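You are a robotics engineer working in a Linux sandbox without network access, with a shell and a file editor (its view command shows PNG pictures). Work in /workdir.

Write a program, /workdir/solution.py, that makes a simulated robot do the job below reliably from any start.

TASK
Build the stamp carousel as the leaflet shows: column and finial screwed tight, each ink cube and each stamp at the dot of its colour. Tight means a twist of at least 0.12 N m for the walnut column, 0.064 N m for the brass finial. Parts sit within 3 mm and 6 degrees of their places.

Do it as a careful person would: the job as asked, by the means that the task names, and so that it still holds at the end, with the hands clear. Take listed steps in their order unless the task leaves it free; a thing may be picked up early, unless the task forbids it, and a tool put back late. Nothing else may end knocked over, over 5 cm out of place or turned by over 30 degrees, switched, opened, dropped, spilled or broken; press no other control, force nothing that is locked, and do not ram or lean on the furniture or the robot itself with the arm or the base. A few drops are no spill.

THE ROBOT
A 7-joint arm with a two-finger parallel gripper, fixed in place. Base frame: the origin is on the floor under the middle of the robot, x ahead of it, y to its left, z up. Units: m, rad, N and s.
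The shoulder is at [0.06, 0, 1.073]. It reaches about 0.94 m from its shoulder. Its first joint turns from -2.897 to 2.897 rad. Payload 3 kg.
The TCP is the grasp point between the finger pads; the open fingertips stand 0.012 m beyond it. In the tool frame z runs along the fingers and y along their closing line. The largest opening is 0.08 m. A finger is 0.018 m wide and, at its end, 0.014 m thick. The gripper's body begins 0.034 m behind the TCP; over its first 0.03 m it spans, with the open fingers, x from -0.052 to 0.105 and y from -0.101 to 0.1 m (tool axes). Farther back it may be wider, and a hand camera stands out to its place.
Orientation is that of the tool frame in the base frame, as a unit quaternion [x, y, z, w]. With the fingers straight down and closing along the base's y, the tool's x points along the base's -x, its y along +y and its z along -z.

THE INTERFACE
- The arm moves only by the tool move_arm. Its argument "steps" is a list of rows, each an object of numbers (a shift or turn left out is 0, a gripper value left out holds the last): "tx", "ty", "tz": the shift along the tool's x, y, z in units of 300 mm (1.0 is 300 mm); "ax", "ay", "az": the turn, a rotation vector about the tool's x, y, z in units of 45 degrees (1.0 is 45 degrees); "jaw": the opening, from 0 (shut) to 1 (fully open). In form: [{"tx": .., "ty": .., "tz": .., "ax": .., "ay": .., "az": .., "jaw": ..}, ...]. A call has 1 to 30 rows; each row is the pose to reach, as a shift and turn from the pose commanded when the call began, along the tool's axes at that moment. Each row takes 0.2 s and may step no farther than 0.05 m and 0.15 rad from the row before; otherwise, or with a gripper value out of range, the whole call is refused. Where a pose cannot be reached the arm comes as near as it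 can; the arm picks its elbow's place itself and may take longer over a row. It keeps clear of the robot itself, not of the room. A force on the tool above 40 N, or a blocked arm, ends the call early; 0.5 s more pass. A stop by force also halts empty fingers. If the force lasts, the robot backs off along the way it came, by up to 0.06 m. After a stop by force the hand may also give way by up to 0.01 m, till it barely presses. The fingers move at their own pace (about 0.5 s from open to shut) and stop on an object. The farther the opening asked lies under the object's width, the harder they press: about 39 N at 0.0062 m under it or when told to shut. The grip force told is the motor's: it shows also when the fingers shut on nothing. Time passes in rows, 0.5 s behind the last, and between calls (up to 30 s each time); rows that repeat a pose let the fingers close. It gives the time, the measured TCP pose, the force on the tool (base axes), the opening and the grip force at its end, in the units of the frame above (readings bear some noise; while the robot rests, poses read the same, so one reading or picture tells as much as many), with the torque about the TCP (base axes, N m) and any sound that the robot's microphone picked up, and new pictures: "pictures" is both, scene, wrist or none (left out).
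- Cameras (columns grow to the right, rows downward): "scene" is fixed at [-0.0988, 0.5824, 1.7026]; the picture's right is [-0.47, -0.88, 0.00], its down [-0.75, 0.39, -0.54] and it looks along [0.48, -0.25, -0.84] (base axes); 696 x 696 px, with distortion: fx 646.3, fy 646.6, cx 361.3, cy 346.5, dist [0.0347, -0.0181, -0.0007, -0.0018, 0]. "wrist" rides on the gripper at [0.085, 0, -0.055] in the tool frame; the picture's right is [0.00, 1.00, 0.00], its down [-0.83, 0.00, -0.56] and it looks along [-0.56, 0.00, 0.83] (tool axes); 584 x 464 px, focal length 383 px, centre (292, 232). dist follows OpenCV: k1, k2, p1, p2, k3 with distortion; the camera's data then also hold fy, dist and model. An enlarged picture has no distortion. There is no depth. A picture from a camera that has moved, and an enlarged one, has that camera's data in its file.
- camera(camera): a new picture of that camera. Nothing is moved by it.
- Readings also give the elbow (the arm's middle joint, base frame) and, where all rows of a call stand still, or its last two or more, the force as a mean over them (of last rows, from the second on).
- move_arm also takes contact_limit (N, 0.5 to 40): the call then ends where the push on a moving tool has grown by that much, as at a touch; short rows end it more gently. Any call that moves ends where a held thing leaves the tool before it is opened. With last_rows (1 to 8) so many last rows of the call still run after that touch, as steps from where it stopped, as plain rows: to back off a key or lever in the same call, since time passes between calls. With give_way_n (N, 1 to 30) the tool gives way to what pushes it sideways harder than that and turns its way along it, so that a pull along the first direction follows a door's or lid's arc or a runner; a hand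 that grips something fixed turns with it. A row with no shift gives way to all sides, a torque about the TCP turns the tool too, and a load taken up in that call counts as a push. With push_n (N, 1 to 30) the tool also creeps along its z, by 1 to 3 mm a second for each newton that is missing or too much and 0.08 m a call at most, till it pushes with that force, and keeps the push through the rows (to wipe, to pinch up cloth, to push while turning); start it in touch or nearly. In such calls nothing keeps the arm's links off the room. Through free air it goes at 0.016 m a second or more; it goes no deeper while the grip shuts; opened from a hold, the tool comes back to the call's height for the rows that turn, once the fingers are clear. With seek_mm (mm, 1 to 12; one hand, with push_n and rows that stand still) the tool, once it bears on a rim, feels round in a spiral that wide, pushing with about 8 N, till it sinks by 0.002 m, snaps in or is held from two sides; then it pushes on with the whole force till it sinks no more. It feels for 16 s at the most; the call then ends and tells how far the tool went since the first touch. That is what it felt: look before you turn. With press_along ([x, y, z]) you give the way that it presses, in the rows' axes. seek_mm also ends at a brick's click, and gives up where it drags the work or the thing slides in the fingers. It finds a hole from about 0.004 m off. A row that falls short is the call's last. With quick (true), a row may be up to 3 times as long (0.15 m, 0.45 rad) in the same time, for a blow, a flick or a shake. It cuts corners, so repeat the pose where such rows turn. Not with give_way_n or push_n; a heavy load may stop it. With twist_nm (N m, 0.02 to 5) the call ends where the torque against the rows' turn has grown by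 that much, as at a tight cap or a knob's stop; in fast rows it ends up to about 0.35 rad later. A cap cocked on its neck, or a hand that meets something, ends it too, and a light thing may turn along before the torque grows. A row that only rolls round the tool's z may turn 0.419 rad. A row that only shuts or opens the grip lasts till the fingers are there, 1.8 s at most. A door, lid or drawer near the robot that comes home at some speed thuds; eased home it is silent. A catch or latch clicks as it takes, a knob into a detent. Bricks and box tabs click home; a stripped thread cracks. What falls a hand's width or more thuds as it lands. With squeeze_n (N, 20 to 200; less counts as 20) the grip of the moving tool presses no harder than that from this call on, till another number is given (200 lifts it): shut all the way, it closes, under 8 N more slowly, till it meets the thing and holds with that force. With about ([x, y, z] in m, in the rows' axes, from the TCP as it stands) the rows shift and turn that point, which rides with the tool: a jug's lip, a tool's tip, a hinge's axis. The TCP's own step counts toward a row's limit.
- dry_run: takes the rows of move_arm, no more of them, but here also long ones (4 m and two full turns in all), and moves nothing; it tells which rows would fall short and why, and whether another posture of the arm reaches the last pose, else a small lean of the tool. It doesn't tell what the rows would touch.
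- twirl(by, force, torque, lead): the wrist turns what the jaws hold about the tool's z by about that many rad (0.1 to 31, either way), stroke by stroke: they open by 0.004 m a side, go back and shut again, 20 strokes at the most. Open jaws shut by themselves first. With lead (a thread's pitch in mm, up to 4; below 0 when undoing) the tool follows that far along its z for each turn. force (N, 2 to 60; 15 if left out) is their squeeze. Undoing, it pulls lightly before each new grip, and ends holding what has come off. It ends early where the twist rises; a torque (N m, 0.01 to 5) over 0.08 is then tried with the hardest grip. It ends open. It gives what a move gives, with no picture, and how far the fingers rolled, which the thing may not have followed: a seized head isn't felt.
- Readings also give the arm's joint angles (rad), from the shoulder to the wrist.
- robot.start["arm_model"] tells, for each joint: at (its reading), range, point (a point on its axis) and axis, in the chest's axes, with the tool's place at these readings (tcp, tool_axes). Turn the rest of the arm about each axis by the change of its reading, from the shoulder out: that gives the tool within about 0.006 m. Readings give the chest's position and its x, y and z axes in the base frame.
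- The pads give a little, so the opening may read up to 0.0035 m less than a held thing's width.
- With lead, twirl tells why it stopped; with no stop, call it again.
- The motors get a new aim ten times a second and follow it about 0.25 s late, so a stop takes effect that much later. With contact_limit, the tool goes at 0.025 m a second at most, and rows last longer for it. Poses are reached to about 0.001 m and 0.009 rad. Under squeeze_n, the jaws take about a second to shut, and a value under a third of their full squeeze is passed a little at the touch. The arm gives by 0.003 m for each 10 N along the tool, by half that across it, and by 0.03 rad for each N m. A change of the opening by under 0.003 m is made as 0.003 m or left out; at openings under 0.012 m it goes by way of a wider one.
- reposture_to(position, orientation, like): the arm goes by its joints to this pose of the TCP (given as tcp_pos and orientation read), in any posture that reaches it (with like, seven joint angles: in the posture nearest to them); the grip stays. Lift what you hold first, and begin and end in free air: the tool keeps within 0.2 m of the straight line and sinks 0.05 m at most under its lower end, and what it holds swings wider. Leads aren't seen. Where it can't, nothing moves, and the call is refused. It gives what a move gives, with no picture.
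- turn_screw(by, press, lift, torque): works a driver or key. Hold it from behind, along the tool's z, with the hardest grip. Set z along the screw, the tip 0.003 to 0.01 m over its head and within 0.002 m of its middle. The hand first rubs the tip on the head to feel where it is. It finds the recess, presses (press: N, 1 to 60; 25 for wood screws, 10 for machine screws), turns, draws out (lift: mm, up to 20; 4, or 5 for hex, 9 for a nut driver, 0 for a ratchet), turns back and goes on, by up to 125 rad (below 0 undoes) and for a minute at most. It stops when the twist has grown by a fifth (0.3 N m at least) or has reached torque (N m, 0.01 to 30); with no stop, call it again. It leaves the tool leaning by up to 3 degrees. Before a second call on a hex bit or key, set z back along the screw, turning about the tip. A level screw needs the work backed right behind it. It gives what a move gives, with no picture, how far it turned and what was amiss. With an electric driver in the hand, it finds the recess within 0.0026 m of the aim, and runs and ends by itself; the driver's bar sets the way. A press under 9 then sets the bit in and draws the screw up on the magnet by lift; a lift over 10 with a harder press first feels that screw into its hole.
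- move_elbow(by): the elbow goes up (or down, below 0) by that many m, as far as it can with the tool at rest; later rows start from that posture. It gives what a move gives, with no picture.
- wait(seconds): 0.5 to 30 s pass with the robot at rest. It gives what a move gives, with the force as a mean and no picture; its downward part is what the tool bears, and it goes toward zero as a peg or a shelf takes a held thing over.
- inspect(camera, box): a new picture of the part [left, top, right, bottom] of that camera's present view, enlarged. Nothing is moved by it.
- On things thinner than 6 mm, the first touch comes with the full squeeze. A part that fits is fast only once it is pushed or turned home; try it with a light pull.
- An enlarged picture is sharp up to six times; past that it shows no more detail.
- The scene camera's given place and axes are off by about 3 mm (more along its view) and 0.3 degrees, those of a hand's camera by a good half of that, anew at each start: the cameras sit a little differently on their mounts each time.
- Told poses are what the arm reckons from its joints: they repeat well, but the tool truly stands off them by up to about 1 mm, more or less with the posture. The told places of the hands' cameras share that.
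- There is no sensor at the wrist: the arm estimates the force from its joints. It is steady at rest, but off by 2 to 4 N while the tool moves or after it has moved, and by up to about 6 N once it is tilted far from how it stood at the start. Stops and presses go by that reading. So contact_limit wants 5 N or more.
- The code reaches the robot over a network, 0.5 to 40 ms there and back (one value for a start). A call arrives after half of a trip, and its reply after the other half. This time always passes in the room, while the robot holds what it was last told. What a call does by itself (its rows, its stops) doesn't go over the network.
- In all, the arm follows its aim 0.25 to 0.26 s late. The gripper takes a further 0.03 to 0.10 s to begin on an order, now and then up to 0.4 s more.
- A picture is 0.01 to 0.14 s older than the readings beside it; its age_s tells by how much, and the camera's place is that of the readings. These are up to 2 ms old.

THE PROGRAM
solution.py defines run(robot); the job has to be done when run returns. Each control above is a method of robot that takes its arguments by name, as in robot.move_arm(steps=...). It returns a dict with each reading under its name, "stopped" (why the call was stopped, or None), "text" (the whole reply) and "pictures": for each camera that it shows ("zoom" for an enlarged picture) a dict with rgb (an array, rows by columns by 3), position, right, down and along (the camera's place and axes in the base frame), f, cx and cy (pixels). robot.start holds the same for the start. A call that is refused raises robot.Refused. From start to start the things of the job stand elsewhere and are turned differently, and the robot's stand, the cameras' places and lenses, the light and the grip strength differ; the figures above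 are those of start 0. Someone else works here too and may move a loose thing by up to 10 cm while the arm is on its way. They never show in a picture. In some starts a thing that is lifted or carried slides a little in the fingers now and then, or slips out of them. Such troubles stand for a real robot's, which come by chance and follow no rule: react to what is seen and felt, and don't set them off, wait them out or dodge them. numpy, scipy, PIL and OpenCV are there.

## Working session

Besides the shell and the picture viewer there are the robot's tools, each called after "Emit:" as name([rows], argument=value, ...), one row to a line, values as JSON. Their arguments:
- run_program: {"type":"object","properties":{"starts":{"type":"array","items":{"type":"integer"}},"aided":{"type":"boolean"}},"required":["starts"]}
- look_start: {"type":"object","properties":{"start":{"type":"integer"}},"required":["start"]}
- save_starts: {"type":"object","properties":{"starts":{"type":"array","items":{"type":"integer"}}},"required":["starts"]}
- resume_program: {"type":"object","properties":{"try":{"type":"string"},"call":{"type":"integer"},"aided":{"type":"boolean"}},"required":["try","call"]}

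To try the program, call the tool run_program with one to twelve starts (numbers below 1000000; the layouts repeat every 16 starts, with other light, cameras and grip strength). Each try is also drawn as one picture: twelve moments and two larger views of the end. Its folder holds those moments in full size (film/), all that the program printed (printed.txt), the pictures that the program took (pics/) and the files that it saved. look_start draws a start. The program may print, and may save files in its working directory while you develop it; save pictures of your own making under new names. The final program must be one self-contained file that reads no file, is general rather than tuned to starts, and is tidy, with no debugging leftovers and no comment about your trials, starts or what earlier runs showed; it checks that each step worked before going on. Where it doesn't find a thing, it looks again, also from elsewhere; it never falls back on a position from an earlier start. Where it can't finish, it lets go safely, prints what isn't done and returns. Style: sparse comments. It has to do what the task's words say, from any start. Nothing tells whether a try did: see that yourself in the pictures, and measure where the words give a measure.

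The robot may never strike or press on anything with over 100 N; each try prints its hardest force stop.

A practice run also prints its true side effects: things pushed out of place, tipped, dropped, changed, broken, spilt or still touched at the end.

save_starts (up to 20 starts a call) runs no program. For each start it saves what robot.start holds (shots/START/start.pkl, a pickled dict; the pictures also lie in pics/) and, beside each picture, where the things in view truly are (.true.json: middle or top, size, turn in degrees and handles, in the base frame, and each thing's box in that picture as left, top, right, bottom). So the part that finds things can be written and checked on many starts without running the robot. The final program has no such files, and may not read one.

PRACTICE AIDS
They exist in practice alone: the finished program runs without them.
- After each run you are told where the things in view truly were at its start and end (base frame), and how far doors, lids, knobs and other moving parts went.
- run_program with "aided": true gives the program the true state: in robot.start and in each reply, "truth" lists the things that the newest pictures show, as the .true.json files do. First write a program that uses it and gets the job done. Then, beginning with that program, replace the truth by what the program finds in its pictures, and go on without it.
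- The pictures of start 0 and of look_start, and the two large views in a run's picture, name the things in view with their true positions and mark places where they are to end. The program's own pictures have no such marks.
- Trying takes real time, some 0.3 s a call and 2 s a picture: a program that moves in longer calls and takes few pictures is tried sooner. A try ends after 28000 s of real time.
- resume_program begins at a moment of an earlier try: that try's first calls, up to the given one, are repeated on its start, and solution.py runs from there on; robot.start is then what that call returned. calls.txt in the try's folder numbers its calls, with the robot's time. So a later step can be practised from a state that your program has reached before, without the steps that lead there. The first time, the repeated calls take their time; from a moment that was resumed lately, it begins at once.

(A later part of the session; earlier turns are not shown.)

```bash
cd /workdir/dev; cat src/g_job.py; cat tail.py
```

```text
# ---------------------------------------------------------------- the job

THREADS = {  # pitch in mm, twist to tighten with, height of the TCP on the part, height of its seat on the foot
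    "column": (1.25, 0.2, 97 * MM, FOOT_TOP), "finial": (1.0, 0.12, 15 * MM, FOOT_TOP + FINIAL_SEAT)}


class Job(Worker):
    def home(self, part):
        """Where the part belongs."""
        foot, wheel = self.bench.foot.pose, self.bench.wheel.pose
        if part.kind == "cube":
            return foot @ Pose(FOOT_DOTS[part.colour] * [1, 1, 0] + Z * RECESS_FLOOR)
        if part.kind == "stamp":
            out = heading(WHEEL_DOTS[part.colour])
            return wheel @ Pose(level(out) * STAMP_RADIUS + Z * (WHEEL_DISC - KNOB_UNDERSIDE), turn(Z * out))
        if part.kind == "wheel":
            return foot @ Pose(Z * (FOOT_TOP + COLUMN_SHOULDER), turn(Z * np.pi / 2))
        if part.kind == "finial":
            return wheel @ Pose(Z * (FINIAL_SEAT - COLUMN_SHOULDER))
        return foot @ Pose(Z * FOOT_TOP)

    def base_of(self, part):
        return self.bench.wheel if part.kind in ("stamp", "finial") else self.bench.foot

    def is_home(self, part):
        home = self.home(part)
        miss = part.pose.p - home.p
        twist = wrap(part.pose.yaw - home.yaw, np.pi / 2) if part.kind == "cube" else 0
        return norm(miss[:2]) < 2.5 * MM and abs(miss[2]) < 2 * MM and max(part.pose.tilt, abs(twist)) < 0.08

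    def fitting_pose(self, part):
        """The tool pose at which the load would be at home."""
        home, planner = self.home(part), self.planner
        twist = -heading(tool_down(0) @ self.in_hand.R[:, 0])
        if part.kind == "cube":
            yaws = sorted(home.yaw + twist + np.arange(4) * np.pi / 2,
                          key=lambda yaw: planner.awkwardness(self.carrying(home.p, yaw)))
        elif part.kind == "stamp":
            yaws = home.yaw + np.array([0, 0.35, -0.35, 0.7, -0.7, np.pi])
        elif part.kind == "wheel":
            yaws = home.yaw + twist + np.array([0, 0.3, -0.3, 0.6, -0.6, 0.9, -0.9])
        else:
            yaws = self.arm.chain.bearing(home.p) + np.array([3.9, 4.6, 3.2, 5.3])
        for margin, yaw in itertools.product((8 * MM, 3 * MM), yaws):
            tool = self.carrying(home.p, yaw)
            if planner.can_work(tool, Z * HOVER, self.grasp.opening, margin, self.bench.fitted(), self.load):
                return tool
        raise Trouble(f"the hand cannot get to the place of the {part.name}")

    def approach(self, part, offset):
        """Brings the load near its place and measures both; returns the tool pose that takes it home."""
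        base = self.base_of(part)
        for _ in range(4):
            tool = self.fitting_pose(part)
            self.travel(tool + offset(tool))
            self.measure_load()
            if angle_between(self.in_hand.axis, -Z) > 0.15:
                raise Trouble(f"the {part.name} has turned in the fingers")
            if not self.bench.remeasure(base, [self.look()]):
                self.find(base)
                continue
            better = self.fitting_pose(part)
            if norm(better.p - tool.p) < 8 * MM and norm(better.R - tool.R) < 0.2:
                return better
        raise Trouble(f"the {base.name} cannot be made out")

    def insert(self, part, tool, rim):
        """Lowers the load past a rim that high above the tool pose, feeling for the way in if it is caught."""
        arm = self.arm
        above = tool + Z * (rim + 4 * MM)
        self.check(arm.move(above, shift=0.01))
        self.check(arm.settle(above))
        if self.lower(tool) > 2 * MM:
            self.check(arm.seek())
            if arm.pose.p[2] - tool.p[2] > 2 * MM:
                self.check(arm.move(above, shift=0.01))
                raise Trouble(f"the {part.name} does not go in")

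    def confirm(self, part):
        """Looks from two sides whether the part is at home."""
        base = self.base_of(part)
        views = self.look_twice(self.arm.pose, self.look)
        part.placed = True
        if not self.bench.remeasure(base, views):
            self.lost.add(base)
        elif not self.bench.remeasure(part, views, span=3 * MM):
            self.lost.add(part)
        elif self.is_home(part):
            return
        part.placed = False
        raise Trouble(f"the {part.name} is not in its place")

    def seat_cube(self, cube):
        self.fetch(cube)
        tool = self.approach(cube, lambda tool: Z * 45 * MM)
        self.insert(cube, tool, FOOT_TOP - RECESS_FLOOR)
        self.release()
        self.withdraw(0.08)
        self.confirm(cube)

    def mount_wheel(self, wheel):
        self.fetch(wheel)
        rise = COLUMN_TOP - COLUMN_SHOULDER
        tool = self.approach(wheel, lambda tool: Z * (rise + 20 * MM) - tool.R @ [0.06, 0.085, 0])
        self.check(self.arm.move(tool + Z * (rise + 20 * MM)))
        self.insert(wheel, tool, rise)
        self.release()
        self.withdraw(0.1)
        self.confirm(wheel)

    def start_thread(self, part):
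        self.fetch(part)
        tool = self.approach(part, lambda tool: Z * 40 * MM)
        self.insert(part, tool + Z * 5.5 * MM, 6 * MM)
        pose, axis = self.arm.pose, self.home(part).p
        self.check(self.arm.follow([pose.turned(-Z * a, axis) + -Z * a * 0.2 * MM for a in np.arange(1, 13) * 0.125]))
        self.release()

    def screw_on(self, part):
        arm = self.arm
        lead, torque, grip_height, _ = THREADS[part.kind]
        if part in self.lost or norm((part.pose.p - self.home(part).p)[:2]) > 3 * MM or part.pose.tilt > 0.15:
            self.start_thread(part)
        home = self.home(part).p
        height, firm = max(part.pose.p[2] - home[2], 0), 0
        for _ in range(12):
            tool = Pose(home + Z * (height + grip_height), tool_down(arm.chain.bearing(home) + 4.9))
            arm.set_jaws(42 * MM)
            self.travel(tool)
            self.check(arm.settle(tool))
            rolled, tight = arm.twirl(10, lead, torque)
            height = max(height - rolled / (2 * np.pi) * lead * MM, 0)
            firm = firm + 1 if tight else 0
            if firm >= 2 and rolled < 0.4:
                break
        arm.set_jaws(42 * MM)
        self.withdraw(0.08)
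        part.pose = Pose(home)
        self.confirm(part)
        if firm < 2:
            part.placed = False
            raise Trouble(f"the {part.name} does not get tight")

    def hang_stamp(self, stamp):
        arm = self.arm
        self.fetch(stamp)
        entry = lambda: self.home(stamp).R[:, 0] * 46 * MM + Z * STAMP_LIFT
        tool = self.approach(stamp, lambda tool: entry() + Z * 40 * MM)
        outside = tool + entry()
        self.check(arm.move(outside, shift=0.015))
        self.check(arm.settle(outside))
        if arm.creep(tool + Z * STAMP_LIFT, shift=4 * MM):
            self.check(arm.move(outside, shift=0.01))
            raise Trouble(f"the {stamp.name} does not go into its notch")
        self.check(arm.settle(tool + Z * STAMP_LIFT))
        self.lower(tool, beyond=-0.3 * MM)
        self.release()
        self.withdraw(0.08)
        self.confirm(stamp)

    def free_hand(self):
        """Sets down what is held, and rises."""
        arm = self.arm
        for rest in (UPRIGHT, ON_SIDE):
            try:
                self.check()
                if self.held:
                    self.put_aside(rest)
            except Trouble:
                pass
        if self.held:
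            part = self.held
            self.travel(Pose(self.planner.free_spots(part)[0] + Z * 0.15, arm.pose.R))
            arm.creep(arm.pose + -Z * 0.15, shift=5 * MM)
            self.release()
            self.lost.add(part)
        arm.set_jaws(min(arm.opening + JAW_ROOM, Arm.FULL_OPENING))
        arm.move(arm.pose + -0.05 * arm.pose.axis, shift=0.015)

    def attempt(self, step, *arguments, tries=5):
        for _ in range(tries):
            try:
                for base in (self.bench.foot, self.bench.wheel):
                    if base in self.lost and arguments and base is self.base_of(arguments[0]):
                        self.find(base)
                step(*arguments)
                return True
            except (Trouble, self.robot.Refused) as trouble:
                print(f"Trying again: {trouble}")
                if self.bench.board:
                    self.free_hand()
        return False

    def build(self):
        bench = self.bench
        steps = [(self.seat_cube, cube) for cube in bench.cubes]
        steps += [(self.screw_on, bench.column), (self.mount_wheel, bench.wheel), (self.screw_on, bench.finial)]
        steps += [(self.hang_stamp, stamp) for stamp in bench.stamps]
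        if self.attempt(self.survey):
            for step, part in steps:
                if not self.attempt(step, part) and part.kind not in ("cube", "stamp"):
                    break
            self.sweep([0])
        return [part.name for _, part in steps if not part.placed]


def run(robot):
    missing = Job(robot).build()
    print("Not done: " + ", ".join(missing) if missing else "The carousel is built.")


# ================================================================ DEV ONLY
import time as _time, pickle as _pickle, traceback as _tb
np.set_printoptions(precision=1, suppress=True, linewidth=200)
_LOG = open("log.txt", "w", buffering=1)
_S = {"job": None, "truth": {}, "n": 0, "clock": 0}
def _log(*a): print("%4d %6.1f" % (_S["n"], _S["clock"]), *a, file=_LOG)
def _tru(part):
    for n, t in _S["truth"].items():
        if n.split()[-1] == part.kind and (part.colour is None or n.split()[0] == part.colour): return t
def _desc(part, pose):
    if pose is None: return "None"
    m = pose.place(part.shape.middle); t = _tru(part)
    s = "%s tilt %.1f yaw %.1f" % (m * 1e3, np.degrees(pose.tilt), np.degrees(pose.yaw))
    return s + ("  ERR %s ttilt %s" % ((m - t["centre"]) * 1e3, t["tilt"]) if t else "")
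class _Robot:
    def __init__(s, r): s._r = r; s.start = r.start; s.Refused = r.Refused; s.take(r.start)
    def take(s, r):
        _S["clock"] = r.get("clock", _S["clock"])
        if r.get("truth"): _S["truth"].update({t["name"]: t for t in r["truth"]})
    def __getattr__(s, n):
        def f(**k):
            try: r = getattr(s._r, n)(**k)
            except s._r.Refused as e: _log("REFUSED", n, e); raise
            _S["n"] += 1; s.take(r)
            std = ("clock", "tcp_pos", "orientation", "contact_force", "torque", "opening", "gripper_force", "joint angles", "elbow", "chest", "stops so far", "mean force", "truth", "pic")
            ex = [l[:150] for l in r["text"].split("\n") if l and not l.startswith(std)] if n not in ("camera", "inspect") else []
            if ex or n in ("reposture_to", "move_elbow"): _log("   ", n, np.array(r["tcp_pos"]) * 1e3, "F", r["contact_force"], "q", np.round(r["joint angles"], 1), "op", r["opening"], ex)
            return r
        return f
def _wrap(cls, name, post=None, pre=None):
    f = getattr(cls, name)
    def g(self, *a, **k):
        if pre: pre(self, *a, **k)
        r = f(self, *a, **k)
        if post: post(self, r, *a, **k)
        return r
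    setattr(cls, name, g)
def _draw(tag, part, pose, views, others):
    ims = []
    for v in views[:3]:
        im = v.picture["rgb"].copy()
        if pose is not None:
            for x, y in v.project(outline(v, part.shape, pose, others)[0]): cv2.circle(im, (int(x * 8), int(y * 8)), 5, (255, 0, 255), -1, cv2.LINE_AA, 3)
        ims.append(cv2.resize(im, (584, 464)))
    cv2.imwrite("v%04d_%s_%s.jpg" % (_S["n"], tag, part.name.replace(" ", "_")), np.hstack(ims)[..., ::-1])
_wrap(Bench, "accept", pre=lambda s, part, found, least: (_log("  accept", part.name, "e%.2f c%.2f" % found[:2], _desc(part, found[2])), _S.update(last=found[2])))
_wrap(Bench, "remeasure", post=lambda s, r, part, views, **k: _draw("rem" if r else "REMFAIL", part, _S["last"] or part.pose, views, s.others(part, s.peg)))
_wrap(Bench, "search", post=lambda s, r, part, views, **k: _S["n"] > 40 and _draw("search" if r else "SEARCHFAIL", part, _S["last"], views, s.others(part, s.peg)))
_wrap(Worker, "look", post=lambda s, r, *a, **k: _S.update(view=r))
_wrap(Worker, "measure_load", pre=lambda s: _S.update(ih=s.in_hand), post=lambda s, r: (_log("  load", s.held.name, "e%.2f" % edge_match(s.held.shape, s.held.pose, _S["view"], [])[0], "d", (s.in_hand.p - _S["ih"].p) * 1e3, "rot", np.degrees(turn_vector(s.in_hand.R @ _S["ih"].R.T)), "p", s.in_hand.p * 1e3, _desc(s.held, s.held.pose)), _draw("load", s.held, s.held.pose, [_S["view"]], [])))
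_wrap(Worker, "take", pre=lambda s, part, g: _log(" take", part.name, g.style[0], "pitch %.0f lean %.0f" % (np.degrees(g.style[1]), np.degrees(g.lean))), post=lambda s, r, *a: _log("  opening", s.arm.opening, s.arm.grip))
_wrap(Worker, "lower", post=lambda s, r, *a, **k: _log("  lowered to %.1f" % (r * 1e3)))
_wrap(Worker, "put_aside", pre=lambda s, rest: _log(" put_aside", rest))
_wrap(Worker, "find", pre=lambda s, part: _log(" FIND", part.name))
_wrap(Worker, "calibrate", post=lambda s, r: _log(" mount", s.wrist.correction.p * 1e3, turn_vector(s.wrist.correction.R) * 1e3, _desc(s.bench.foot, s.bench.foot.pose)))
_wrap(Job, "is_home", post=lambda s, r, part: _log("  home?", r, part.name, s.home(part).local(part.pose.p) * 1e3))
_wrap(Job, "attempt", pre=lambda s, step, *a, **k: _log("STEP", step.__name__, *[p.name for p in a]))
_init = Trouble.__init__
def _ti(s, *a): _log("TROUBLE", *a); _init(s, *a)
Trouble.__init__ = _ti
_run = run
def run(robot):
    t = _time.process_time()
    try: _run(_Robot(robot))
    except Exception: _log(_tb.format_exc()); raise
    _log("END cpu %.0f" % (_time.process_time() - t))
```

```bash
cd /workdir; ls runs; W=150 dev/lg 011_start2 330 900 | head -150
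```

```text
002_start0
003_start15
004_start1
005_start2
006_start2
007_start2
008_start2
009_start1
010_start0
010_start14
010_start17
010_start20
010_start29
010_start3
010_start6
010_start9
011_start2
011_start9
 336 410.4 accept black cube e0.68 c0.60 [231.7 588.8 770.6] tilt 0.0 yaw 0.4 ERR [ 0.7 -0.2 -0.4] ttilt 0
 336 410.4 TROUBLE the black cube cannot be taken
 344 420.8 accept black cube e0.78 c0.03 [231.9 589.1 771.7] tilt 0.0 yaw -0.0 ERR [0.9 0.1 0.7] ttilt 0
 344 420.8 FIND black cube
 345 420.8 accept black cube e0.26 c0.02 [192. 499.8 765.5] tilt 91.3 yaw 132.7 ERR [-39. -89.2 -5.5] ttilt 0
 354 433.2 accept black cube e0.69 c0.58 [231.5 588.8 770.6] tilt 0.0 yaw 89.9 ERR [ 0.5 -0.2 -0.4] ttilt 0
 360 442.2 accept black cube e0.66 c0.03 [231.9 589.5 773.5] tilt 0.0 yaw 89.8 ERR [0.9 0.5 2.5] ttilt 0
 360 442.2 FIND black cube
 361 442.2 accept black cube e0.00 c0.00 None
 369 452.5 accept black cube e0.70 c0.58 [231.2 588. 772.5] tilt 4.8 yaw 2.0 ERR [ 0.2 -1. 1.5] ttilt 0
 375 461.5 accept black cube e0.71 c0.39 [231.6 589.6 771.5] tilt 0.0 yaw 0.3 ERR [0.6 0.6 0.5] ttilt 0
 375 461.5 take black cube 14 pitch 0 lean 0
 383 471.0 opening 0.0315 25.0
 386 474.9 load black cube e0.85 d [-0.1 -0.4 -1.3] rot [-0.1 1.2 0.5] p [ 0.4 -0.4 18.9] [232.9 590.9 819. ] tilt 1.2 yaw -90.5 ERR [ 0.9 -0.1 1. ] t
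 387 474.9 accept foot e0.75 c0.12 [275.8 545.4 765.3] tilt 0.0 yaw 0.1 ERR [-0.2 -0.6 1.3] ttilt 0
 387 474.9 FIND foot
 388 474.9 accept foot e0.00 c0.00 None
 397 487.1 accept foot e0.53 c0.69 [275.7 545.9 764.1] tilt 0.0 yaw 0.1 ERR [-0.3 -0.1 0.1] ttilt 0
 397 487.1 TROUBLE the hand cannot get to the place of the black cube
 397 487.1 put_aside 0
 400 491.9 load black cube e0.82 d [-0.7 -0.1 0.5] rot [ 0.1 -1.3 0.6] p [-0.2 -0.5 19.4] [435.2 517.8 779.8] tilt 1.2 yaw -90.8 ERR [ 0.2 -0.2 0.8] t
 402 494.9 move_arm [433.4 517. 768.9] F [0.4, -0.5, 1.0] q [ 1.2 0.8 -0.2 1.8 0.3 0.6 -0.8] op 0.0315 ["stopped in row 6: TOUCH; 
 402 494.9 lowered to 0.1
 406 499.6 STEP seat_cube blue cube
 412 506.3 accept blue cube e0.75 c0.72 [ 34.6 456. 760. ] tilt 0.0 yaw 60.4 ERR [ 0.6 -0. 1. ] ttilt 0
 412 506.3 take blue cube 14 pitch 0 lean 0
 420 515.5 opening 0.0311 25.0
 424 522.3 load blue cube e0.88 d [-0.2 0.1 -0.5] rot [-0.2 1. 0.1] p [-0.4 -0.1 20.6] [319.7 588.8 817.1] tilt 1.0 yaw -90.0 ERR [ 0.7 -0.2 0.1] ttil
 425 522.3 accept foot e0.76 c0.41 [275.6 546.2 764.7] tilt 0.0 yaw -0.0 ERR [-0.4 0.2 0.7] ttilt 0
 428 526.0 move_arm [318.4 590.7 787.8] F [-0.1, 0.6, -0.3] q [ 1.5 0.7 -0.3 1.8 0.3 0.6 1. ] op 0.0311 ["stopped in row 4: TOUCH; 
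 428 526.0 lowered to 5.1
 429 528.6 move_arm [319. 589.6 782.7] F [0.0, -1.4, 1.0] q [ 1.4 0.7 -0.3 1.8 0.3 0.6 1. ] op 0.0311 ['the tool went since the first touch: [0.0003, 
 435 535.6 accept foot e0.79 c0.36 [276.5 545.6 764.4] tilt 0.0 yaw 0.1 ERR [ 0.5 -0.4 0.4] ttilt 0
 435 535.6 accept blue cube e0.77 c0.65 [320.3 589.6 771. ] tilt 0.0 yaw -89.0 ERR [ 1.3 -0.4 0. ] ttilt 0
 435 535.6 home? True blue cube [-0.2 -0.1 -1.3]
 435 535.6 STEP seat_cube green cube
 441 543.1 accept green cube e0.76 c0.67 [133.4 407.3 759.8] tilt 0.0 yaw 52.5 ERR [0.4 0.3 0.8] ttilt 0
 441 543.1 take green cube 14 pitch 0 lean 0
 449 552.5 opening 0.0311 24.9
 452 555.7 load green cube e0.79 d [ 0.5 -0.3 -1.6] rot [0. 2.8 0.3] p [ 0.5 -0.4 19.3] [320. 503.6 819.4] tilt 3.0 yaw 0.1 ERR [ 0. -0.4 1.4] ttilt 0
 453 555.7 accept foot e0.67 c0.25 [277.1 545.4 765.5] tilt 0.0 yaw 0.1 ERR [ 1.1 -0.6 1.5] ttilt 0
 455 559.2 load green cube e0.83 d [-0. -0.3 0.3] rot [ 0.3 -0.6 0.1] p [ 0.5 -0.7 19.5] [322.1 500.7 819.1] tilt 0.6 yaw 89.4 ERR [ 1.1 -0.3 1.1] tti
 456 559.2 accept foot e0.68 c0.17 [276.3 545.5 764.8] tilt 0.0 yaw 0.1 ERR [ 0.3 -0.5 0.8] ttilt 0
 458 562.7 load green cube e0.84 d [-0. 0.2 -0.3] rot [0. 0.8 0.5] p [ 0.4 -0.6 19.2] [319.4 502.3 819.4] tilt 0.6 yaw 0.3 ERR [ 0.4 -0.7 1.4] ttilt 3
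 459 562.7 accept foot e0.68 c0.25 [277.1 545.2 765.6] tilt 0.0 yaw 0.1 ERR [ 1.1 -0.8 1.6] ttilt 0
 459 562.7 TROUBLE the hand cannot get to the place of the green cube
 459 562.7 put_aside 0
 462 566.7 load green cube e0.78 d [-0.2 -0.1 0.9] rot [-0.1 -1.1 -0.4] p [ 0.2 -0.7 20.1] [ 34.6 457.6 779.7] tilt 1.7 yaw 59.7 ERR [0.6 0.6 0.7] tti
 464 569.4 move_arm [ 34.1 455.7 770.4] F [-1.0, 0.3, 0.1] q [ 1.5 0.4 0.1 2.5 -0. 0.2 -1. ] op 0.0311 ["stopped in row 6: TOUCH; 
 464 569.4 lowered to 0.8
 474 580.5 accept green cube e0.72 c0.72 [ 33.7 456.3 760.2] tilt 0.0 yaw 60.2 ERR [0.7 0.3 1.2] ttilt 0
 474 580.5 take green cube 14 pitch 0 lean 0
 482 589.7 opening 0.0311 25.1
 485 593.2 load green cube e0.66 d [ 0.7 -0.1 -1.3] rot [-0.1 3. 0.1] p [ 0.3 0.6 19.3] [321.6 502. 819.8] tilt 2.9 yaw 0.1 ERR [-0.4 -1. 1.8] ttilt 0
 486 593.2 accept foot e0.74 c0.22 [276.2 545.9 764.6] tilt 0.0 yaw 0.0 ERR [ 0.2 -0.1 0.6] ttilt 0
 489 597.4 load green cube e0.62 d [-3.8 -0. 4.9] rot [ 0.1 -35.5 0.2] p [-3.5 0.6 24.3] [321.9 502.1 811. ] tilt 35.5 yaw 90.1 ERR [ 2.9 -0.9 0. ] tt
 489 597.4 TROUBLE the green cube has turned in the fingers
 489 597.4 put_aside 0
 492 601.0 load green cube e0.55 d [-1. 0.1 -0.3] rot [-0. -3.9 -0.2] p [-4.5 0.6 24. ] [ 33.7 456.7 778.4] tilt 4.3 yaw 60.1 ERR [ 1.7 -1.3 0.4] ttil
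 494 603.3 move_arm [ 25. 462. 779.] F [-1.5, 0.3, 0.3] q [ 1.7 0.5 0.1 2.2 -0.6 1. -0.4] op 0.0311 ["stopped in row 3: TOUCH; 
 494 603.3 lowered to 7.5
 504 615.4 accept green cube e0.70 c0.70 [ 41.2 453.2 759.7] tilt 0.0 yaw 59.9 ERR [0.2 0.2 0.7] ttilt 0
 504 615.4 take green cube 14 pitch 0 lean 0
 508 621.7 opening 0.0311 25.1
 511 625.2 load green cube e0.84 d [ 0.3 -0.8 -1. ] rot [0.1 1.8 0.3] p [ 0.1 -0.5 20.1] [320.9 502.1 817.6] tilt 1.7 yaw -0.4 ERR [0.9 0.1 1.6] ttilt
 512 625.2 accept foot e0.66 c0.21 [277.3 545.2 765.7] tilt 0.0 yaw 0.2 ERR [ 1.3 -0.8 1.7] ttilt 0
 518 631.4 move_arm [320.4 501.3 787.9] F [0.0, -1.3, 0.3] q [ 1.1 0.5 -0. 2.2 0.1 0.4 -0.5] op 0.0311 ["stopped in row 6: TOUCH; 
 518 631.4 lowered to 4.6
 519 634.0 move_arm [319.8 500.4 782.8] F [0.3, -1.2, 0.3] q [ 1.1 0.5 -0. 2.2 0.1 0.4 -0.5] op 0.0311 ['the tool went since the first touch: [-0.0007
 525 640.8 accept foot e0.71 c0.39 [275.7 546.3 763.9] tilt 0.0 yaw 0.1 ERR [-0.3 0.3 -0.1] ttilt 0
 525 640.8 accept green cube e0.75 c0.71 [320. 502.1 771.1] tilt 0.0 yaw -0.7 ERR [0. 0.1 0.1] ttilt 0
 525 640.8 home? True green cube [ 0.2 -0.3 -0.8]
 525 640.8 STEP seat_cube red cube
 531 648.4 accept red cube e0.80 c0.73 [ 94.6 555.3 760.2] tilt 0.0 yaw 30.3 ERR [0.6 0.3 1.2] ttilt 0
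 531 648.4 take red cube 14 pitch 0 lean 0
 539 657.6 opening 0.0311 24.5
 542 660.1 load red cube e0.87 d [ 0. -0.4 0. ] rot [-0. 1.2 0.2] p [-0.2 -0.5 21.2] [231.7 502.8 816.4] tilt 1.1 yaw 0.2 ERR [ 0.7 -0.2 0.4] ttilt 0
 543 660.1 accept foot e0.68 c0.13 [276.4 546. 764.2] tilt 0.0 yaw 0.2 ERR [0.4 0. 0.2] ttilt 0
 543 660.1 FIND foot
 544 660.1 accept foot e0.00 c0.00 None
 546 665.1 move_arm [ 4. 439.8 1073.3] F [0.4, -0.6, -0.9] q [ 1.5 -0.1 0.2 2.2 0.1 1.4 0.1] op 0.0 ['heard: thud', 'stopped in row 8: the held thing 
 546 665.1 TROUBLE the red cube slipped out of the fingers
 547 666.2 move_arm [ 4.3 439.8 1073.3] F [0.3, -0.4, -0.3] q [ 1.5 -0.1 0.2 2.2 0.1 1.4 0.1] op 0.0129 ['heard: thud, thud']
 548 667.6 FIND foot
 549 667.6 accept foot e0.00 c0.00 None
 556 674.0 accept foot e0.69 c0.46 [275.9 545.4 764.7] tilt 0.0 yaw 0.1 ERR [-0.1 -0.6 0.7] ttilt 0
 556 674.0 FIND red cube
 557 674.0 accept red cube e0.00 c0.00 None
 563 680.0 accept red cube e0.00 c0.00 None
 564 680.0 accept red cube e0.00 c0.00 None
 573 691.9 accept red cube e0.00 c0.00 None
 585 707.8 accept red cube e0.00 c0.00 None
 585 707.8 TROUBLE the red cube is nowhere to be seen
 587 711.2 FIND red cube
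 588 711.2 accept red cube e0.00 c0.00 None
 595 718.1 accept red cube e0.00 c0.00 None
 596 718.1 accept red cube e0.00 c0.00 None
 606 732.6 accept red cube e0.00 c0.00 None
 618 747.7 accept red cube e0.00 c0.00 None
 618 747.7 TROUBLE the red cube is nowhere to be seen
 620 750.4 FIND red cube
 621 750.4 accept red cube e0.00 c0.00 None
 628 758.1 accept red cube e0.00 c0.00 None
 629 758.1 accept red cube e0.00 c0.00 None
 638 770.5 accept red cube e0.00 c0.00 None
 650 787.0 accept red cube e0.00 c0.00 None
 650 787.0 TROUBLE the red cube is nowhere to be seen
 652 790.3 FIND red cube
 653 790.3 accept red cube e0.00 c0.00 None
 660 798.0 accept red cube e0.00 c0.00 None
 661 798.0 accept red cube e0.00 c0.00 None
 671 813.1 accept red cube e0.00 c0.00 None
 683 828.2 accept red cube e0.00 c0.00 None
 683 828.2 TROUBLE the red cube is nowhere to be seen
 685 830.7 STEP screw_on walnut column
 691 839.3 accept walnut column e0.78 c0.29 [411.2 605.9 811.9] tilt 0.0 yaw 11.5 ERR [ 0.2 -0.1 0.9] ttilt 0
 691 839.3 take walnut column 104 pitch 0 lean 0
 699 848.7 opening 0.0112 24.6
 702 851.2 load walnut column e0.76 d [0.1 0.2 0.5] rot [-0.1 0.2 0. ] p [ 0.2 -0.4 110.8] [276.6 545.3 870.4] tilt 0.2 yaw 26.6 ERR [0.6 0.3 0.4] tti
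 703 851.2 accept foot e0.66 c0.34 [276.9 544.2 766.5] tilt 0.0 yaw -0.1 ERR [ 0.9 -1.8 2.5] ttilt 0
 709 857.3 move_arm [276.5 544.3 889.7] F [0.8, -0.2, 0.2] q [ 1. 0.4 0.2 2.1 -0.1 0.7 -0.7] op 0.0112 ["stopped in row 6: TOUCH; 
 709 857.3 lowered to 3.9
 710 874.2 move_arm [276.9 546.7 887.9] F [-3.4, -0.7, 4.6] q [ 1. 0.4 0.2 2.1 -0.1 0.7 -0.7] op 0.0115 ['the tool went since the first touch: [0.0005
 711 874.9 TROUBLE the walnut column does not go in
 711 874.9 put_aside 0
 716 879.3 load walnut column e0.78 d [ 2.2 0.4 -2.2] rot [-0.3 1.2 0. ] p [ 2.4 -0. 108.7] [ 94.7 536.5 834.9] tilt 1.4 yaw 35.0 ERR [0.7 0.5 0.9] tt
 718 882.4 move_arm [ 94. 536.9 857.9] F [-1.2, -0.5, 1.0] q [ 1.2 0.3 0.3 2.3 -0.2 0.6 -0.4] op 0.0115 ["stopped in row 6: TOUCH; 
 718 882.4 lowered to -0.2
 730 895.2 accept walnut column e0.77 c0.34 [ 94.8 536.3 812. ] tilt 0.0 yaw 31.4 ERR [0.8 0.3 1. ] ttilt 0
 730 895.2 take walnut column 104 pitch 0 lean 0
 738 904.6 opening 0.0112 25.0
 741 907.5 load walnut column e0.74 d [-0.3 0.2 -0.3] rot [-0.2 -0. 0.1] p [ -1.6 -0.3 111. ] [277.5 545.3 872.1] tilt 0.5 yaw 12.0 ERR [0.5 0.3 1.1] 
 742 907.5 accept foot e0.61 c0.29 [277.7 545.6 767.1] tilt 0.0 yaw -0.0 ERR [ 1.7 -0.4 3.1] ttilt 0
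 745 911.3 move_arm [277.5 544. 891.1] F [-0.7, 0.4, 0.5] q [ 1. 0.4 0.2 2.1 -0.1 0.7 -0.7] op 0.0112 ["stopped in row 6: TOUCH; 
 745 911.3 lowered to 4.5
 746 928.4 move_arm [279.4 542.6 888.8] F [0.1, 0.2, 5.8] q [ 0.9 0.4 0.2 2.1 -0.1 0.7 -0.7] op 0.0112 ['the tool went since the first touch: [0.0017,
 747 929.2 TROUBLE the walnut column does not go in
 747 929.2 put_aside 0
 752 933.4 load walnut column e0.79 d [-0.3 0.4 -1.6] rot [-0.3 -0.2 -0. ] p [ -2. 0.2 109.5] [ 93.3 536.3 833.5] tilt 0.5 yaw 20.4 ERR [0.3 0.3 0.5] 
 754 936.5 move_arm [ 94.3 535.5 859. ] F [0.3, 0.9, -0.3] q [ 1.1 0.3 0.4 2.3 -0.2 0.6 -0.4] op 0.0112 ["stopped in row 6: TOUCH; 
 754 936.5 lowered to 0.1
 766 950.4 accept walnut column e0.79 c0.30 [ 94.1 536.9 812.5] tilt 0.0 yaw 23.8 ERR [ 1.1 -0.1 1.5] ttilt 0
 766 950.4 take walnut column 104 pitch 0 lean 0
 776 961.5 opening 0.0112 25.4
 779 964.4 load walnut column e0.74 d [-0.1 0.3 -0. ] rot [-0.2 0. 0.1] p [ -0.9 -0.1 111.1] [277.1 546.7 872.8] tilt 0.3 yaw 1.0 ERR [ 0.1 -0.3 0.8] 
 780 964.4 accept foot e0.64 c0.34 [277.4 544.4 766.8] tilt 0.0 yaw 0.0 ERR [ 1.4 -1.6 2.8] ttilt 0
 786 970.5 move_arm [277. 543.6 890.6] F [0.2, -0.1, 0.2] q [ 1. 0.4 0.2 2.1 -0.1 0.7 -0.7] op 0.0112 ["stopped in row 6: TOUCH; 
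 786 970.5 lowered to 4.2
 787 987.6 move_arm [279. 542. 888.6] F [-0.6, 1.9, 6.1] q [ 0.9 0.4 0.2 2.1 -0.1 0.7 -0.7] op 0.0112 ['the tool went since the first touch: [0.0018, 
 788 988.4 TROUBLE the walnut column does not go in
```

```bash
cd /workdir; W=220 dev/lg 011_start9 | grep -n -B8 -A8 -m1 "blocked"; cat runs/011_start2/printed.txt | tail -30; ls runs/011_start2 | head -30
```

```text
280-1025 1238.2 put_aside 0
281-1029 1246.4 load red cube e0.76 d [0.4 0.1 0.4] rot [-0.1 -0.1 -0.3] p [ 0.1 -0.6 21.2] [ 11.7 539. 779.7] tilt 0.3 yaw 60.4 ERR [ 0.7 0. -0.3] ttilt 1
282-1031 1249.4 move_arm [ 10.1 539.3 770.8] F [-3.5, -1.6, -0.8] q [-1. -0.6 2.8 2.2 0.6 0.4 -1.3] op 0.0313 ["stopped in row 6: TOUCH; 
283-1031 1249.4 lowered to -0.1
284-1035 1254.0 FIND foot
285-1036 1254.0 accept foot e0.00 c0.00 None
286-1046 1265.2 accept foot e0.24 c0.23 [173.4 509. 766. ] tilt 0.0 yaw 4.4 ERR [ 3.4 -1. 2. ] ttilt 0
287-1047 1265.2 accept foot e0.00 c0.00 None
288:1060 1280.9 reposture_to [-175.9 537.7 1012.8] F [-0.6, -0.2, -1.1] q [-0.7 -0.4 2.7 1.7 -0.1 1.4 -0.4] op 0.0583 ['the forearm leant on something, up to 6 N', "stopped: the arm was blocked (arm near the robot's body); t
289-1060 1280.9 TROUBLE the arm was blocked (arm near the robot's body); the commanded pose is now the measured one
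290-1062 1283.3 move_arm [-175.9 537.7 1012.8] F [-0.5, -0.1, -0.5] q [-0.7 -0.4 2.7 1.7 -0.1 1.4 -0.4] op 0.0713 ["stopped in row 1: the arm was blocked (arm near the robot's body); the commanded pose is now the measured on
291-1062 1283.3 FIND foot
292-1063 1283.3 accept foot e0.00 c0.00 None
293-1064 1284.0 move_arm [-175.9 537.7 1012.8] F [-0.6, -0.1, -0.4] q [-0.7 -0.4 2.7 1.7 -0.1 1.4 -0.4] op 0.0713 ["stopped in row 1: the arm was blocked (arm near the robot's body); the commanded pose is now the measured on
294-1064 1284.0 TROUBLE stopped in row 1: the arm was blocked (arm near the robot's body); the commanded pose is now the measured one
295-1066 1285.5 move_arm [-175.9 537.7 1012.8] F [-0.6, -0.1, -0.4] q [-0.7 -0.4 2.7 1.7 -0.1 1.4 -0.4] op 0.08 ["stopped in row 1: the arm was blocked (arm near the robot's body); the commanded pose is now the measured one"
296-1066 1285.5 FIND foot
Trying again: the black cube is not in its place
Trying again: the hand cannot get at the black cube
Trying again: the hand cannot get at the black cube
Trying again: the black cube cannot be taken
Trying again: the hand cannot get to the place of the black cube
Trying again: the hand cannot get to the place of the green cube
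Trying again: the green cube has turned in the fingers
Trying again: the red cube slipped out of the fingers
Trying again: the red cube is nowhere to be seen
Trying again: the red cube is nowhere to be seen
Trying again: the red cube is nowhere to be seen
Trying again: the red cube is nowhere to be seen
Trying again: the walnut column does not go in
Trying again: the walnut column does not go in
Trying again: the walnut column does not go in
Trying again: the walnut column is not in its place
Trying again: the foot is nowhere to be seen
Not done: black cube, red cube, walnut column, wheel, brass finial, yellow stamp, orange stamp, pink stamp, purple stamp, blue stamp, green stamp
calls.txt
film
film.png
log.txt
pics
printed.txt
solution.py
v0047_rem_black_cube.jpg
v0054_load_black_cube.jpg
v0055_REMFAIL_foot.jpg
v0056_SEARCHFAIL_foot.jpg
v0063_search_foot.jpg
v0066_load_black_cube.jpg
v0067_rem_foot.jpg
v0079_REMFAIL_black_cube.jpg
v0079_rem_foot.jpg
v0082_SEARCHFAIL_black_cube.jpg
v0089_search_black_cube.jpg
v0095_rem_blue_cube.jpg
v0103_load_blue_cube.jpg
v0112_rem_red_cube.jpg
v0122_load_red_cube.jpg
v0129_SEARCHFAIL_black_cube.jpg
v0136_search_black_cube.jpg
v0142_REMFAIL_black_cube.jpg
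v0143_SEARCHFAIL_black_cube.jpg
v0151_search_black_cube.jpg
v0154_search_black_cube.jpg
v0160_REMFAIL_black_cube.jpg
v0161_SEARCHFAIL_black_cube.jpg
```

```bash
cd /workdir; grep -E "move_elbow|reposture|TROUBLE|STEP" runs/011_start9/log.txt | sed -e 's/"joints allow[^"]*",\? \?//' -e 's/  */ /g' | cut -c1-210 | head -70
```

```text
 0 0.0 STEP survey
 10 10.7 move_elbow [ -89.8 394.9 1079.4] F [-1.2, 0.5, -0.6] q [ 1.3 -0.2 0.5 2.2 0.2 1.4 0.2] op 0.08 ['out of reach, approached as far as the arm can: row 1']
 15 20.6 move_elbow [127.1 512.9 903.3] F [-0.9, 0.3, 2.2] q [ 1. 0.2 0.4 2.3 -0.1 0.6 1.6] op 0.08 ['out of reach, approached as far as the arm can: row 1']
 19 25.3 move_elbow [180.4 515.3 909.8] F [-2.3, 1.3, 1.7] q [0.8 0.4 0.5 2. 0.1 1.1 0.6] op 0.08 ['out of reach, approached as far as the arm can: row 1']
 23 29.2 move_elbow [160.5 467. 903. ] F [-1.5, -1.0, 1.9] q [ 0.8 0.1 0.6 2.5 -0.1 0.6 0.1] op 0.08 ['out of reach, approached as far as the arm can: row 1']
 27 33.0 move_elbow [214.9 439.9 883.4] F [-0.4, -0.7, 1.7] q [ 0.6 0.1 0.6 2.6 0.6 0.3 -1.4] op 0.08 ['out of reach, approached as far as the arm can: row 1']
 31 36.7 move_elbow [214.6 496. 903.4] F [-0.5, -1.0, 1.8] q [ 0.7 0.2 0.5 2.3 -0.2 0.6 -1.4] op 0.08 ['out of reach, approached as far as the arm can: row 1']
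 35 40.5 move_elbow [161.2 506.5 909.7] F [-1.1, 0.3, 0.8] q [ 0.9 0.1 0.5 2.4 -0.9 0.6 -1.4] op 0.08 ['out of reach, approached as far as the arm can: row 1']
 39 44.8 move_elbow [192.4 549. 902.2] F [-1.0, 0.9, 0.1] q [ 0.9 0.3 0.5 2.2 -0.2 0.7 -2.7] op 0.08 ['out of reach, approached as far as the arm can: row 1']
 41 44.8 STEP seat_cube black cube
 45 52.9 move_elbow [ 10.8 459.1 829.8] F [-2.5, 1.3, 1.3] q [ 1.3 0.2 0.4 2.5 -0.2 0.4 -0.1] op 0.08 ['out of reach, approached as far as the arm can: row 1']
 48 55.9 move_elbow [ 11.5 457.8 830. ] F [-0.7, 0.6, 0.7] q [ 1.1 0.3 0.5 2.5 -0.4 0.4 -1. ] op 0.08 ['out of reach, approached as far as the arm can: row 1']
 53 61.8 move_elbow [ -99.3 401.3 1072.2] F [-1.3, -0.6, 0.7] q [ 1.1 -0.3 0.8 2.2 0.3 1.4 0.2] op 0.08 ['out of reach, approached as far as the arm can: row 1']
 56 64.5 move_elbow [ 171.5 399.7 1073.3] F [-0.8, -1.6, 0.6] q [ 0.8 -0.2 0.5 2.3 0. 1.4 -0.3] op 0.08 ['out of reach, approached as far as the arm can: row 1']
 63 73.2 move_elbow [ 11.9 458.1 829.4] F [-1.2, 0.6, 2.0] q [ 1. 0.3 0.6 2.5 -0.4 0.4 0. ] op 0.08 ['out of reach, approached as far as the arm can: row 1']
 66 76.4 move_elbow [ 11.8 458.9 829.7] F [-1.9, 1.3, -0.4] q [ 1. 0.3 0.6 2.5 -0.4 0.4 -1. ] op 0.08 ['out of reach, approached as far as the arm can: row 1']
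 90 107.9 move_elbow [127.1 549.3 863.1] F [-0.2, 0.8, -0.6] q [ 0.9 0.4 0.5 2.2 -0.3 0.6 -0.9] op 0.0453 ['out of reach, approached as far as the arm can: row 1']
 93 110.0 TROUBLE the black cube is not in its place
 99 117.8 move_elbow [ -99.1 403.3 1071.8] F [-1.9, 2.3, 1.7] q [ 1.3 -0.2 0.6 2.2 0.2 1.4 0.2] op 0.0583 ['out of reach, approached as far as the arm can: row 1']
 132 158.3 move_elbow [ 440.6 400.5 1072.9] F [-0.6, -0.2, 3.1] q [ 1.2 0.2 -0.4 1.8 -0.1 1.4 -0.7] op 0.08 ['out of reach, approached as far as the arm can: row 1']
 147 176.2 move_elbow [ 438.1 400.2 1073.5] F [-0.1, 2.6, 1.0] q [ 1.4 0.2 -0.5 1.9 -0.1 1.4 -0.7] op 0.08 ['out of reach, approached as far as the arm can: row 1']
 154 185.6 move_elbow [128.9 554.8 845.9] F [-3.1, -0.9, 2.2] q [ 1.8 0.4 -0.4 2.1 0.3 0.7 -0.3] op 0.08 ['out of reach, approached as far as the arm can: row 1']
 161 192.9 move_elbow [ 170.6 401.7 1071.6] F [-1.8, -0.5, 2.0] q [ 1.8 -0.2 -0.5 2.3 -0.2 1.4 -0.1] op 0.08 ['out of reach, approached as far as the arm can: row 1']
 164 195.7 move_elbow [ 440.1 400.4 1072.2] F [-3.1, 1.2, 1.4] q [ 1.6 0.2 -0.8 1.8 -0.1 1.4 -0.7] op 0.08 ['out of reach, approached as far as the arm can: row 1']
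 169 202.9 move_elbow [130.8 555.8 844. ] F [-3.4, -0.6, 0.7] q [ 1.8 0.4 -0.4 2.1 0.3 0.7 -1.4] op 0.08 ['out of reach, approached as far as the arm can: row 1']
 172 206.0 move_elbow [129.4 555.4 845.1] F [-2.6, -0.6, 0.8] q [ 1.9 0.4 -0.4 2.1 0.4 0.7 -0.4] op 0.08 ['out of reach, approached as far as the arm can: row 1']
 179 213.5 move_elbow [ 170.4 401.2 1072.5] F [-1.9, 0.7, 2.2] q [ 1.9 -0.3 -0.5 2.3 -0.2 1.4 -0.1] op 0.08 ['out of reach, approached as far as the arm can: row 1']
 182 216.2 move_elbow [ 440.3 400.2 1073.7] F [-3.4, 0.9, 1.6] q [ 1.6 0.2 -0.8 1.9 -0.1 1.4 -0.7] op 0.08 ['out of reach, approached as far as the arm can: row 1']
 187 223.8 move_elbow [130.5 555.1 846.7] F [-2.1, 1.5, 3.6] q [ 1.6 0.4 -0.1 2.1 0.2 0.7 -1.3] op 0.08 ['out of reach, approached as far as the arm can: row 1']
 198 235.3 move_elbow [ 439.5 402.7 1072.3] F [-1.2, 0.7, 0.0] q [ 1.5 0.2 -0.7 1.8 -0.1 1.4 -0.7] op 0.08 ['out of reach, approached as far as the arm can: row 1']
 213 254.6 move_elbow [ 440.8 400.4 1071.3] F [0.5, 1.3, 1.9] q [ 1.3 0.2 -0.4 1.8 -0.1 1.4 -0.7] op 0.08 ['out of reach, approached as far as the arm can: row 1']
 226 271.0 move_elbow [ 169.9 401. 1071.8] F [-1.2, 0.6, 0.4] q [ 1.7 -0.2 -0.4 2.3 -0.1 1.4 -0.1] op 0.08 ['out of reach, approached as far as the arm can: row 1']
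 229 273.7 move_elbow [ 440.8 400.8 1071.8] F [-1.9, 1.9, 1.8] q [ 1.5 0.2 -0.7 1.8 -0.1 1.4 -0.7] op 0.08 ['out of reach, approached as far as the arm can: row 1']
 236 283.8 move_elbow [125.7 552.8 842.9] F [-0.4, 0.5, -0.1] q [ 1.7 0.4 -0.2 2.2 0.2 0.6 -0.3] op 0.08 ['out of reach, approached as far as the arm can: row 1']
 245 293.6 move_elbow [ 441.1 400.5 1072.3] F [-1.7, 0.5, 0.7] q [ 1.4 0.2 -0.6 1.8 -0.1 1.4 -0.7] op 0.08 ['out of reach, approached as far as the arm can: row 1']
 252 302.9 move_elbow [129.9 554.2 847.3] F [-1.8, 0.0, 0.2] q [ 1.8 0.4 -0.4 2.1 0.3 0.7 -0.4] op 0.08 ['out of reach, approached as far as the arm can: row 1']
 259 309.7 move_elbow [ 171.1 402. 1071.3] F [-2.0, 0.9, 1.3] q [ 1.9 -0.2 -0.5 2.3 -0.2 1.4 -0.1] op 0.08 ['out of reach, approached as far as the arm can: row 1']
 262 312.2 move_elbow [ 441.3 401.2 1071.7] F [-1.2, 1.5, 1.0] q [ 1.6 0.2 -0.8 1.8 -0. 1.4 -0.8] op 0.08 ['out of reach, approached as far as the arm can: row 1']
 277 329.8 move_elbow [ 440.5 401.9 1074. ] F [-1.4, 0.4, 0.6] q [ 1.3 0.2 -0.5 1.8 -0.1 1.4 -0.7] op 0.08 ['out of reach, approached as far as the arm can: row 1']
 290 344.7 move_elbow [ 171.1 400.5 1072.1] F [-1.5, 0.7, 0.5] q [ 1.8 -0.2 -0.4 2.3 -0.2 1.4 -0.1] op 0.08 ['out of reach, approached as far as the arm can: row 1']
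 293 347.2 move_elbow [ 441.6 401.1 1072.4] F [0.6, -0.2, 0.9] q [ 1.5 0.2 -0.7 1.8 -0.1 1.4 -0.7] op 0.08 ['out of reach, approached as far as the arm can: row 1']
 294 347.2 TROUBLE the black cube cannot be taken
 310 367.7 move_elbow [ 440. 400.8 1071.9] F [-2.0, 1.4, 1.4] q [ 1.3 0.2 -0.5 1.8 -0.1 1.4 -0.7] op 0.08 ['out of reach, approached as far as the arm can: row 1']
 323 385.1 move_elbow [ 170.6 400.8 1072.7] F [-1.8, -0.1, 1.6] q [ 1.8 -0.2 -0.4 2.3 -0.2 1.4 -0.1] op 0.08 ['out of reach, approached as far as the arm can: row 1']
 326 388.0 move_elbow [ 441.2 400.7 1072.1] F [-2.7, -0.7, 0.0] q [ 1.6 0.2 -0.7 1.8 -0.1 1.4 -0.7] op 0.08 ['out of reach, approached as far as the arm can: row 1']
 333 398.4 move_elbow [130.3 554.4 847.3] F [-3.6, -0.6, 1.6] q [ 1.7 0.4 -0.3 2.1 0.3 0.7 -0.4] op 0.08 ['out of reach, approached as far as the arm can: row 1']
 340 406.8 move_elbow [ 170.2 398.6 1072.9] F [-1.7, 1.4, 1.0] q [ 1.7 -0.2 -0.4 2.3 -0.1 1.4 -0.1] op 0.08 ['out of reach, approached as far as the arm can: row 1']
 343 409.6 move_elbow [ 440.9 401.1 1072.6] F [-2.8, 0.9, 0.9] q [ 1.5 0.2 -0.7 1.8 -0.1 1.4 -0.7] op 0.08 ['out of reach, approached as far as the arm can: row 1']
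 350 419.4 move_elbow [125.8 553.4 843. ] F [-1.9, 0.4, -0.9] q [ 1.7 0.4 -0.2 2.2 0.2 0.6 -0.2] op 0.08 ['out of reach, approached as far as the arm can: row 1']
 359 428.8 move_elbow [ 440.4 400.6 1072.1] F [-0.8, 1.1, 0.9] q [ 1.4 0.2 -0.6 1.8 -0.1 1.4 -0.7] op 0.08 ['out of reach, approached as far as the arm can: row 1']
 366 438.6 move_elbow [130.3 554.6 847.2] F [-1.0, -0.9, -0.2] q [ 1.6 0.4 -0.1 2.1 0.1 0.7 -0.3] op 0.08 ['out of reach, approached as far as the arm can: row 1']
 375 447.9 move_elbow [ 440.8 400.1 1072.2] F [-2.9, 1.8, 2.6] q [ 1.3 0.2 -0.4 1.8 -0.1 1.4 -0.7] op 0.08 ['out of reach, approached as far as the arm can: row 1']
 388 465.4 move_elbow [ 170.6 401.1 1071.8] F [-2.7, 0.9, 1.6] q [ 1.8 -0.2 -0.4 2.3 -0.1 1.4 -0.1] op 0.08 ['out of reach, approached as far as the arm can: row 1']
 391 468.1 move_elbow [ 441.1 400.4 1071.6] F [-2.3, -0.4, 1.9] q [ 1.5 0.2 -0.7 1.8 -0.1 1.4 -0.7] op 0.08 ['out of reach, approached as far as the arm can: row 1']
 398 478.2 move_elbow [126.1 552.7 842.4] F [-1.8, -0.4, 0.5] q [ 1.7 0.4 -0.2 2.2 0.2 0.6 -0.3] op 0.08 ['out of reach, approached as far as the arm can: row 1']
 408 487.7 move_elbow [ 441.4 399.5 1073.4] F [-1.8, 1.6, 1.1] q [ 1.5 0.2 -0.6 1.8 -0.1 1.4 -0.7] op 0.08 ['out of reach, approached as far as the arm can: row 1']
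 415 498.3 move_elbow [131. 554.8 847.2] F [-1.3, -0.9, 0.9] q [ 1.5 0.4 -0.1 2.1 0.1 0.7 -0.2] op 0.08 ['out of reach, approached as far as the arm can: row 1']
 438 525.4 move_elbow [ 440.6 400.9 1072.8] F [-2.1, -0.3, 0.6] q [ 1.3 0.2 -0.5 1.8 -0.1 1.4 -0.7] op 0.08 ['out of reach, approached as far as the arm can: row 1']
 451 541.9 move_elbow [ 170.4 401.4 1072.9] F [1.4, 0.4, -0.7] q [ 1.8 -0.2 -0.4 2.3 -0.1 1.4 -0.1] op 0.08 ['out of reach, approached as far as the arm can: row 1']
 454 544.6 move_elbow [ 440.8 401.3 1072.6] F [0.0, 1.3, -0.5] q [ 1.5 0.2 -0.7 1.8 -0.1 1.4 -0.7] op 0.08 ['out of reach, approached as far as the arm can: row 1']
 461 554.3 move_elbow [131.4 552.9 847.9] F [-2.5, 0.1, 0.3] q [ 1.7 0.4 -0.3 2.1 0.3 0.7 -0.4] op 0.08 ['out of reach, approached as far as the arm can: row 1']
 468 561.6 move_elbow [ 170.5 401.2 1071.7] F [-1.9, -0.9, -0.3] q [ 1.7 -0.2 -0.4 2.3 -0.1 1.4 -0.1] op 0.08 ['out of reach, approached as far as the arm can: row 1']
 471 564.4 move_elbow [ 440.6 399.3 1072.9] F [-3.0, 0.1, 2.5] q [ 1.5 0.2 -0.7 1.8 -0.1 1.4 -0.7] op 0.08 ['out of reach, approached as far as the arm can: row 1']
 478 574.0 move_elbow [129.1 555.5 846.2] F [-2.8, 1.0, 1.2] q [ 1.7 0.4 -0.3 2.1 0.3 0.7 -0.3] op 0.08 ['out of reach, approached as far as the arm can: row 1']
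 487 583.1 move_elbow [ 440.9 400.8 1072.2] F [-2.2, 0.0, 1.0] q [ 1.5 0.2 -0.7 1.8 -0.1 1.4 -0.7] op 0.08 ['out of reach, approached as far as the arm can: row 1']
 488 583.1 TROUBLE the black cube cannot be taken
 496 595.2 move_elbow [130.7 554.1 847.4] F [-1.1, 0.4, 0.0] q [ 1.7 0.4 -0.2 2.1 0.2 0.7 -0.3] op 0.08 ['out of reach, approached as far as the arm can: row 1']
 505 604.5 move_elbow [ 440.1 401.4 1071.5] F [-1.6, 0.2, 1.2] q [ 1.4 0.2 -0.6 1.8 -0.1 1.4 -0.7] op 0.08 ['out of reach, approached as far as the arm can: row 1']
 512 613.7 move_elbow [130.3 554.6 847.7] F [-1.8, 0.3, 0.5] q [ 1.8 0.4 -0.4 2.1 0.3 0.7 -0.4] op 0.08 ['out of reach, approached as far as the arm can: row 1']
 519 621.0 move_elbow [ 171.4 401.2 1072.3] F [-2.4, 1.4, -0.7] q [ 1.8 -0.2 -0.5 2.3 -0.2 1.4 -0.1] op 0.08 ['out of reach, approached as far as the arm can: row 1']
```

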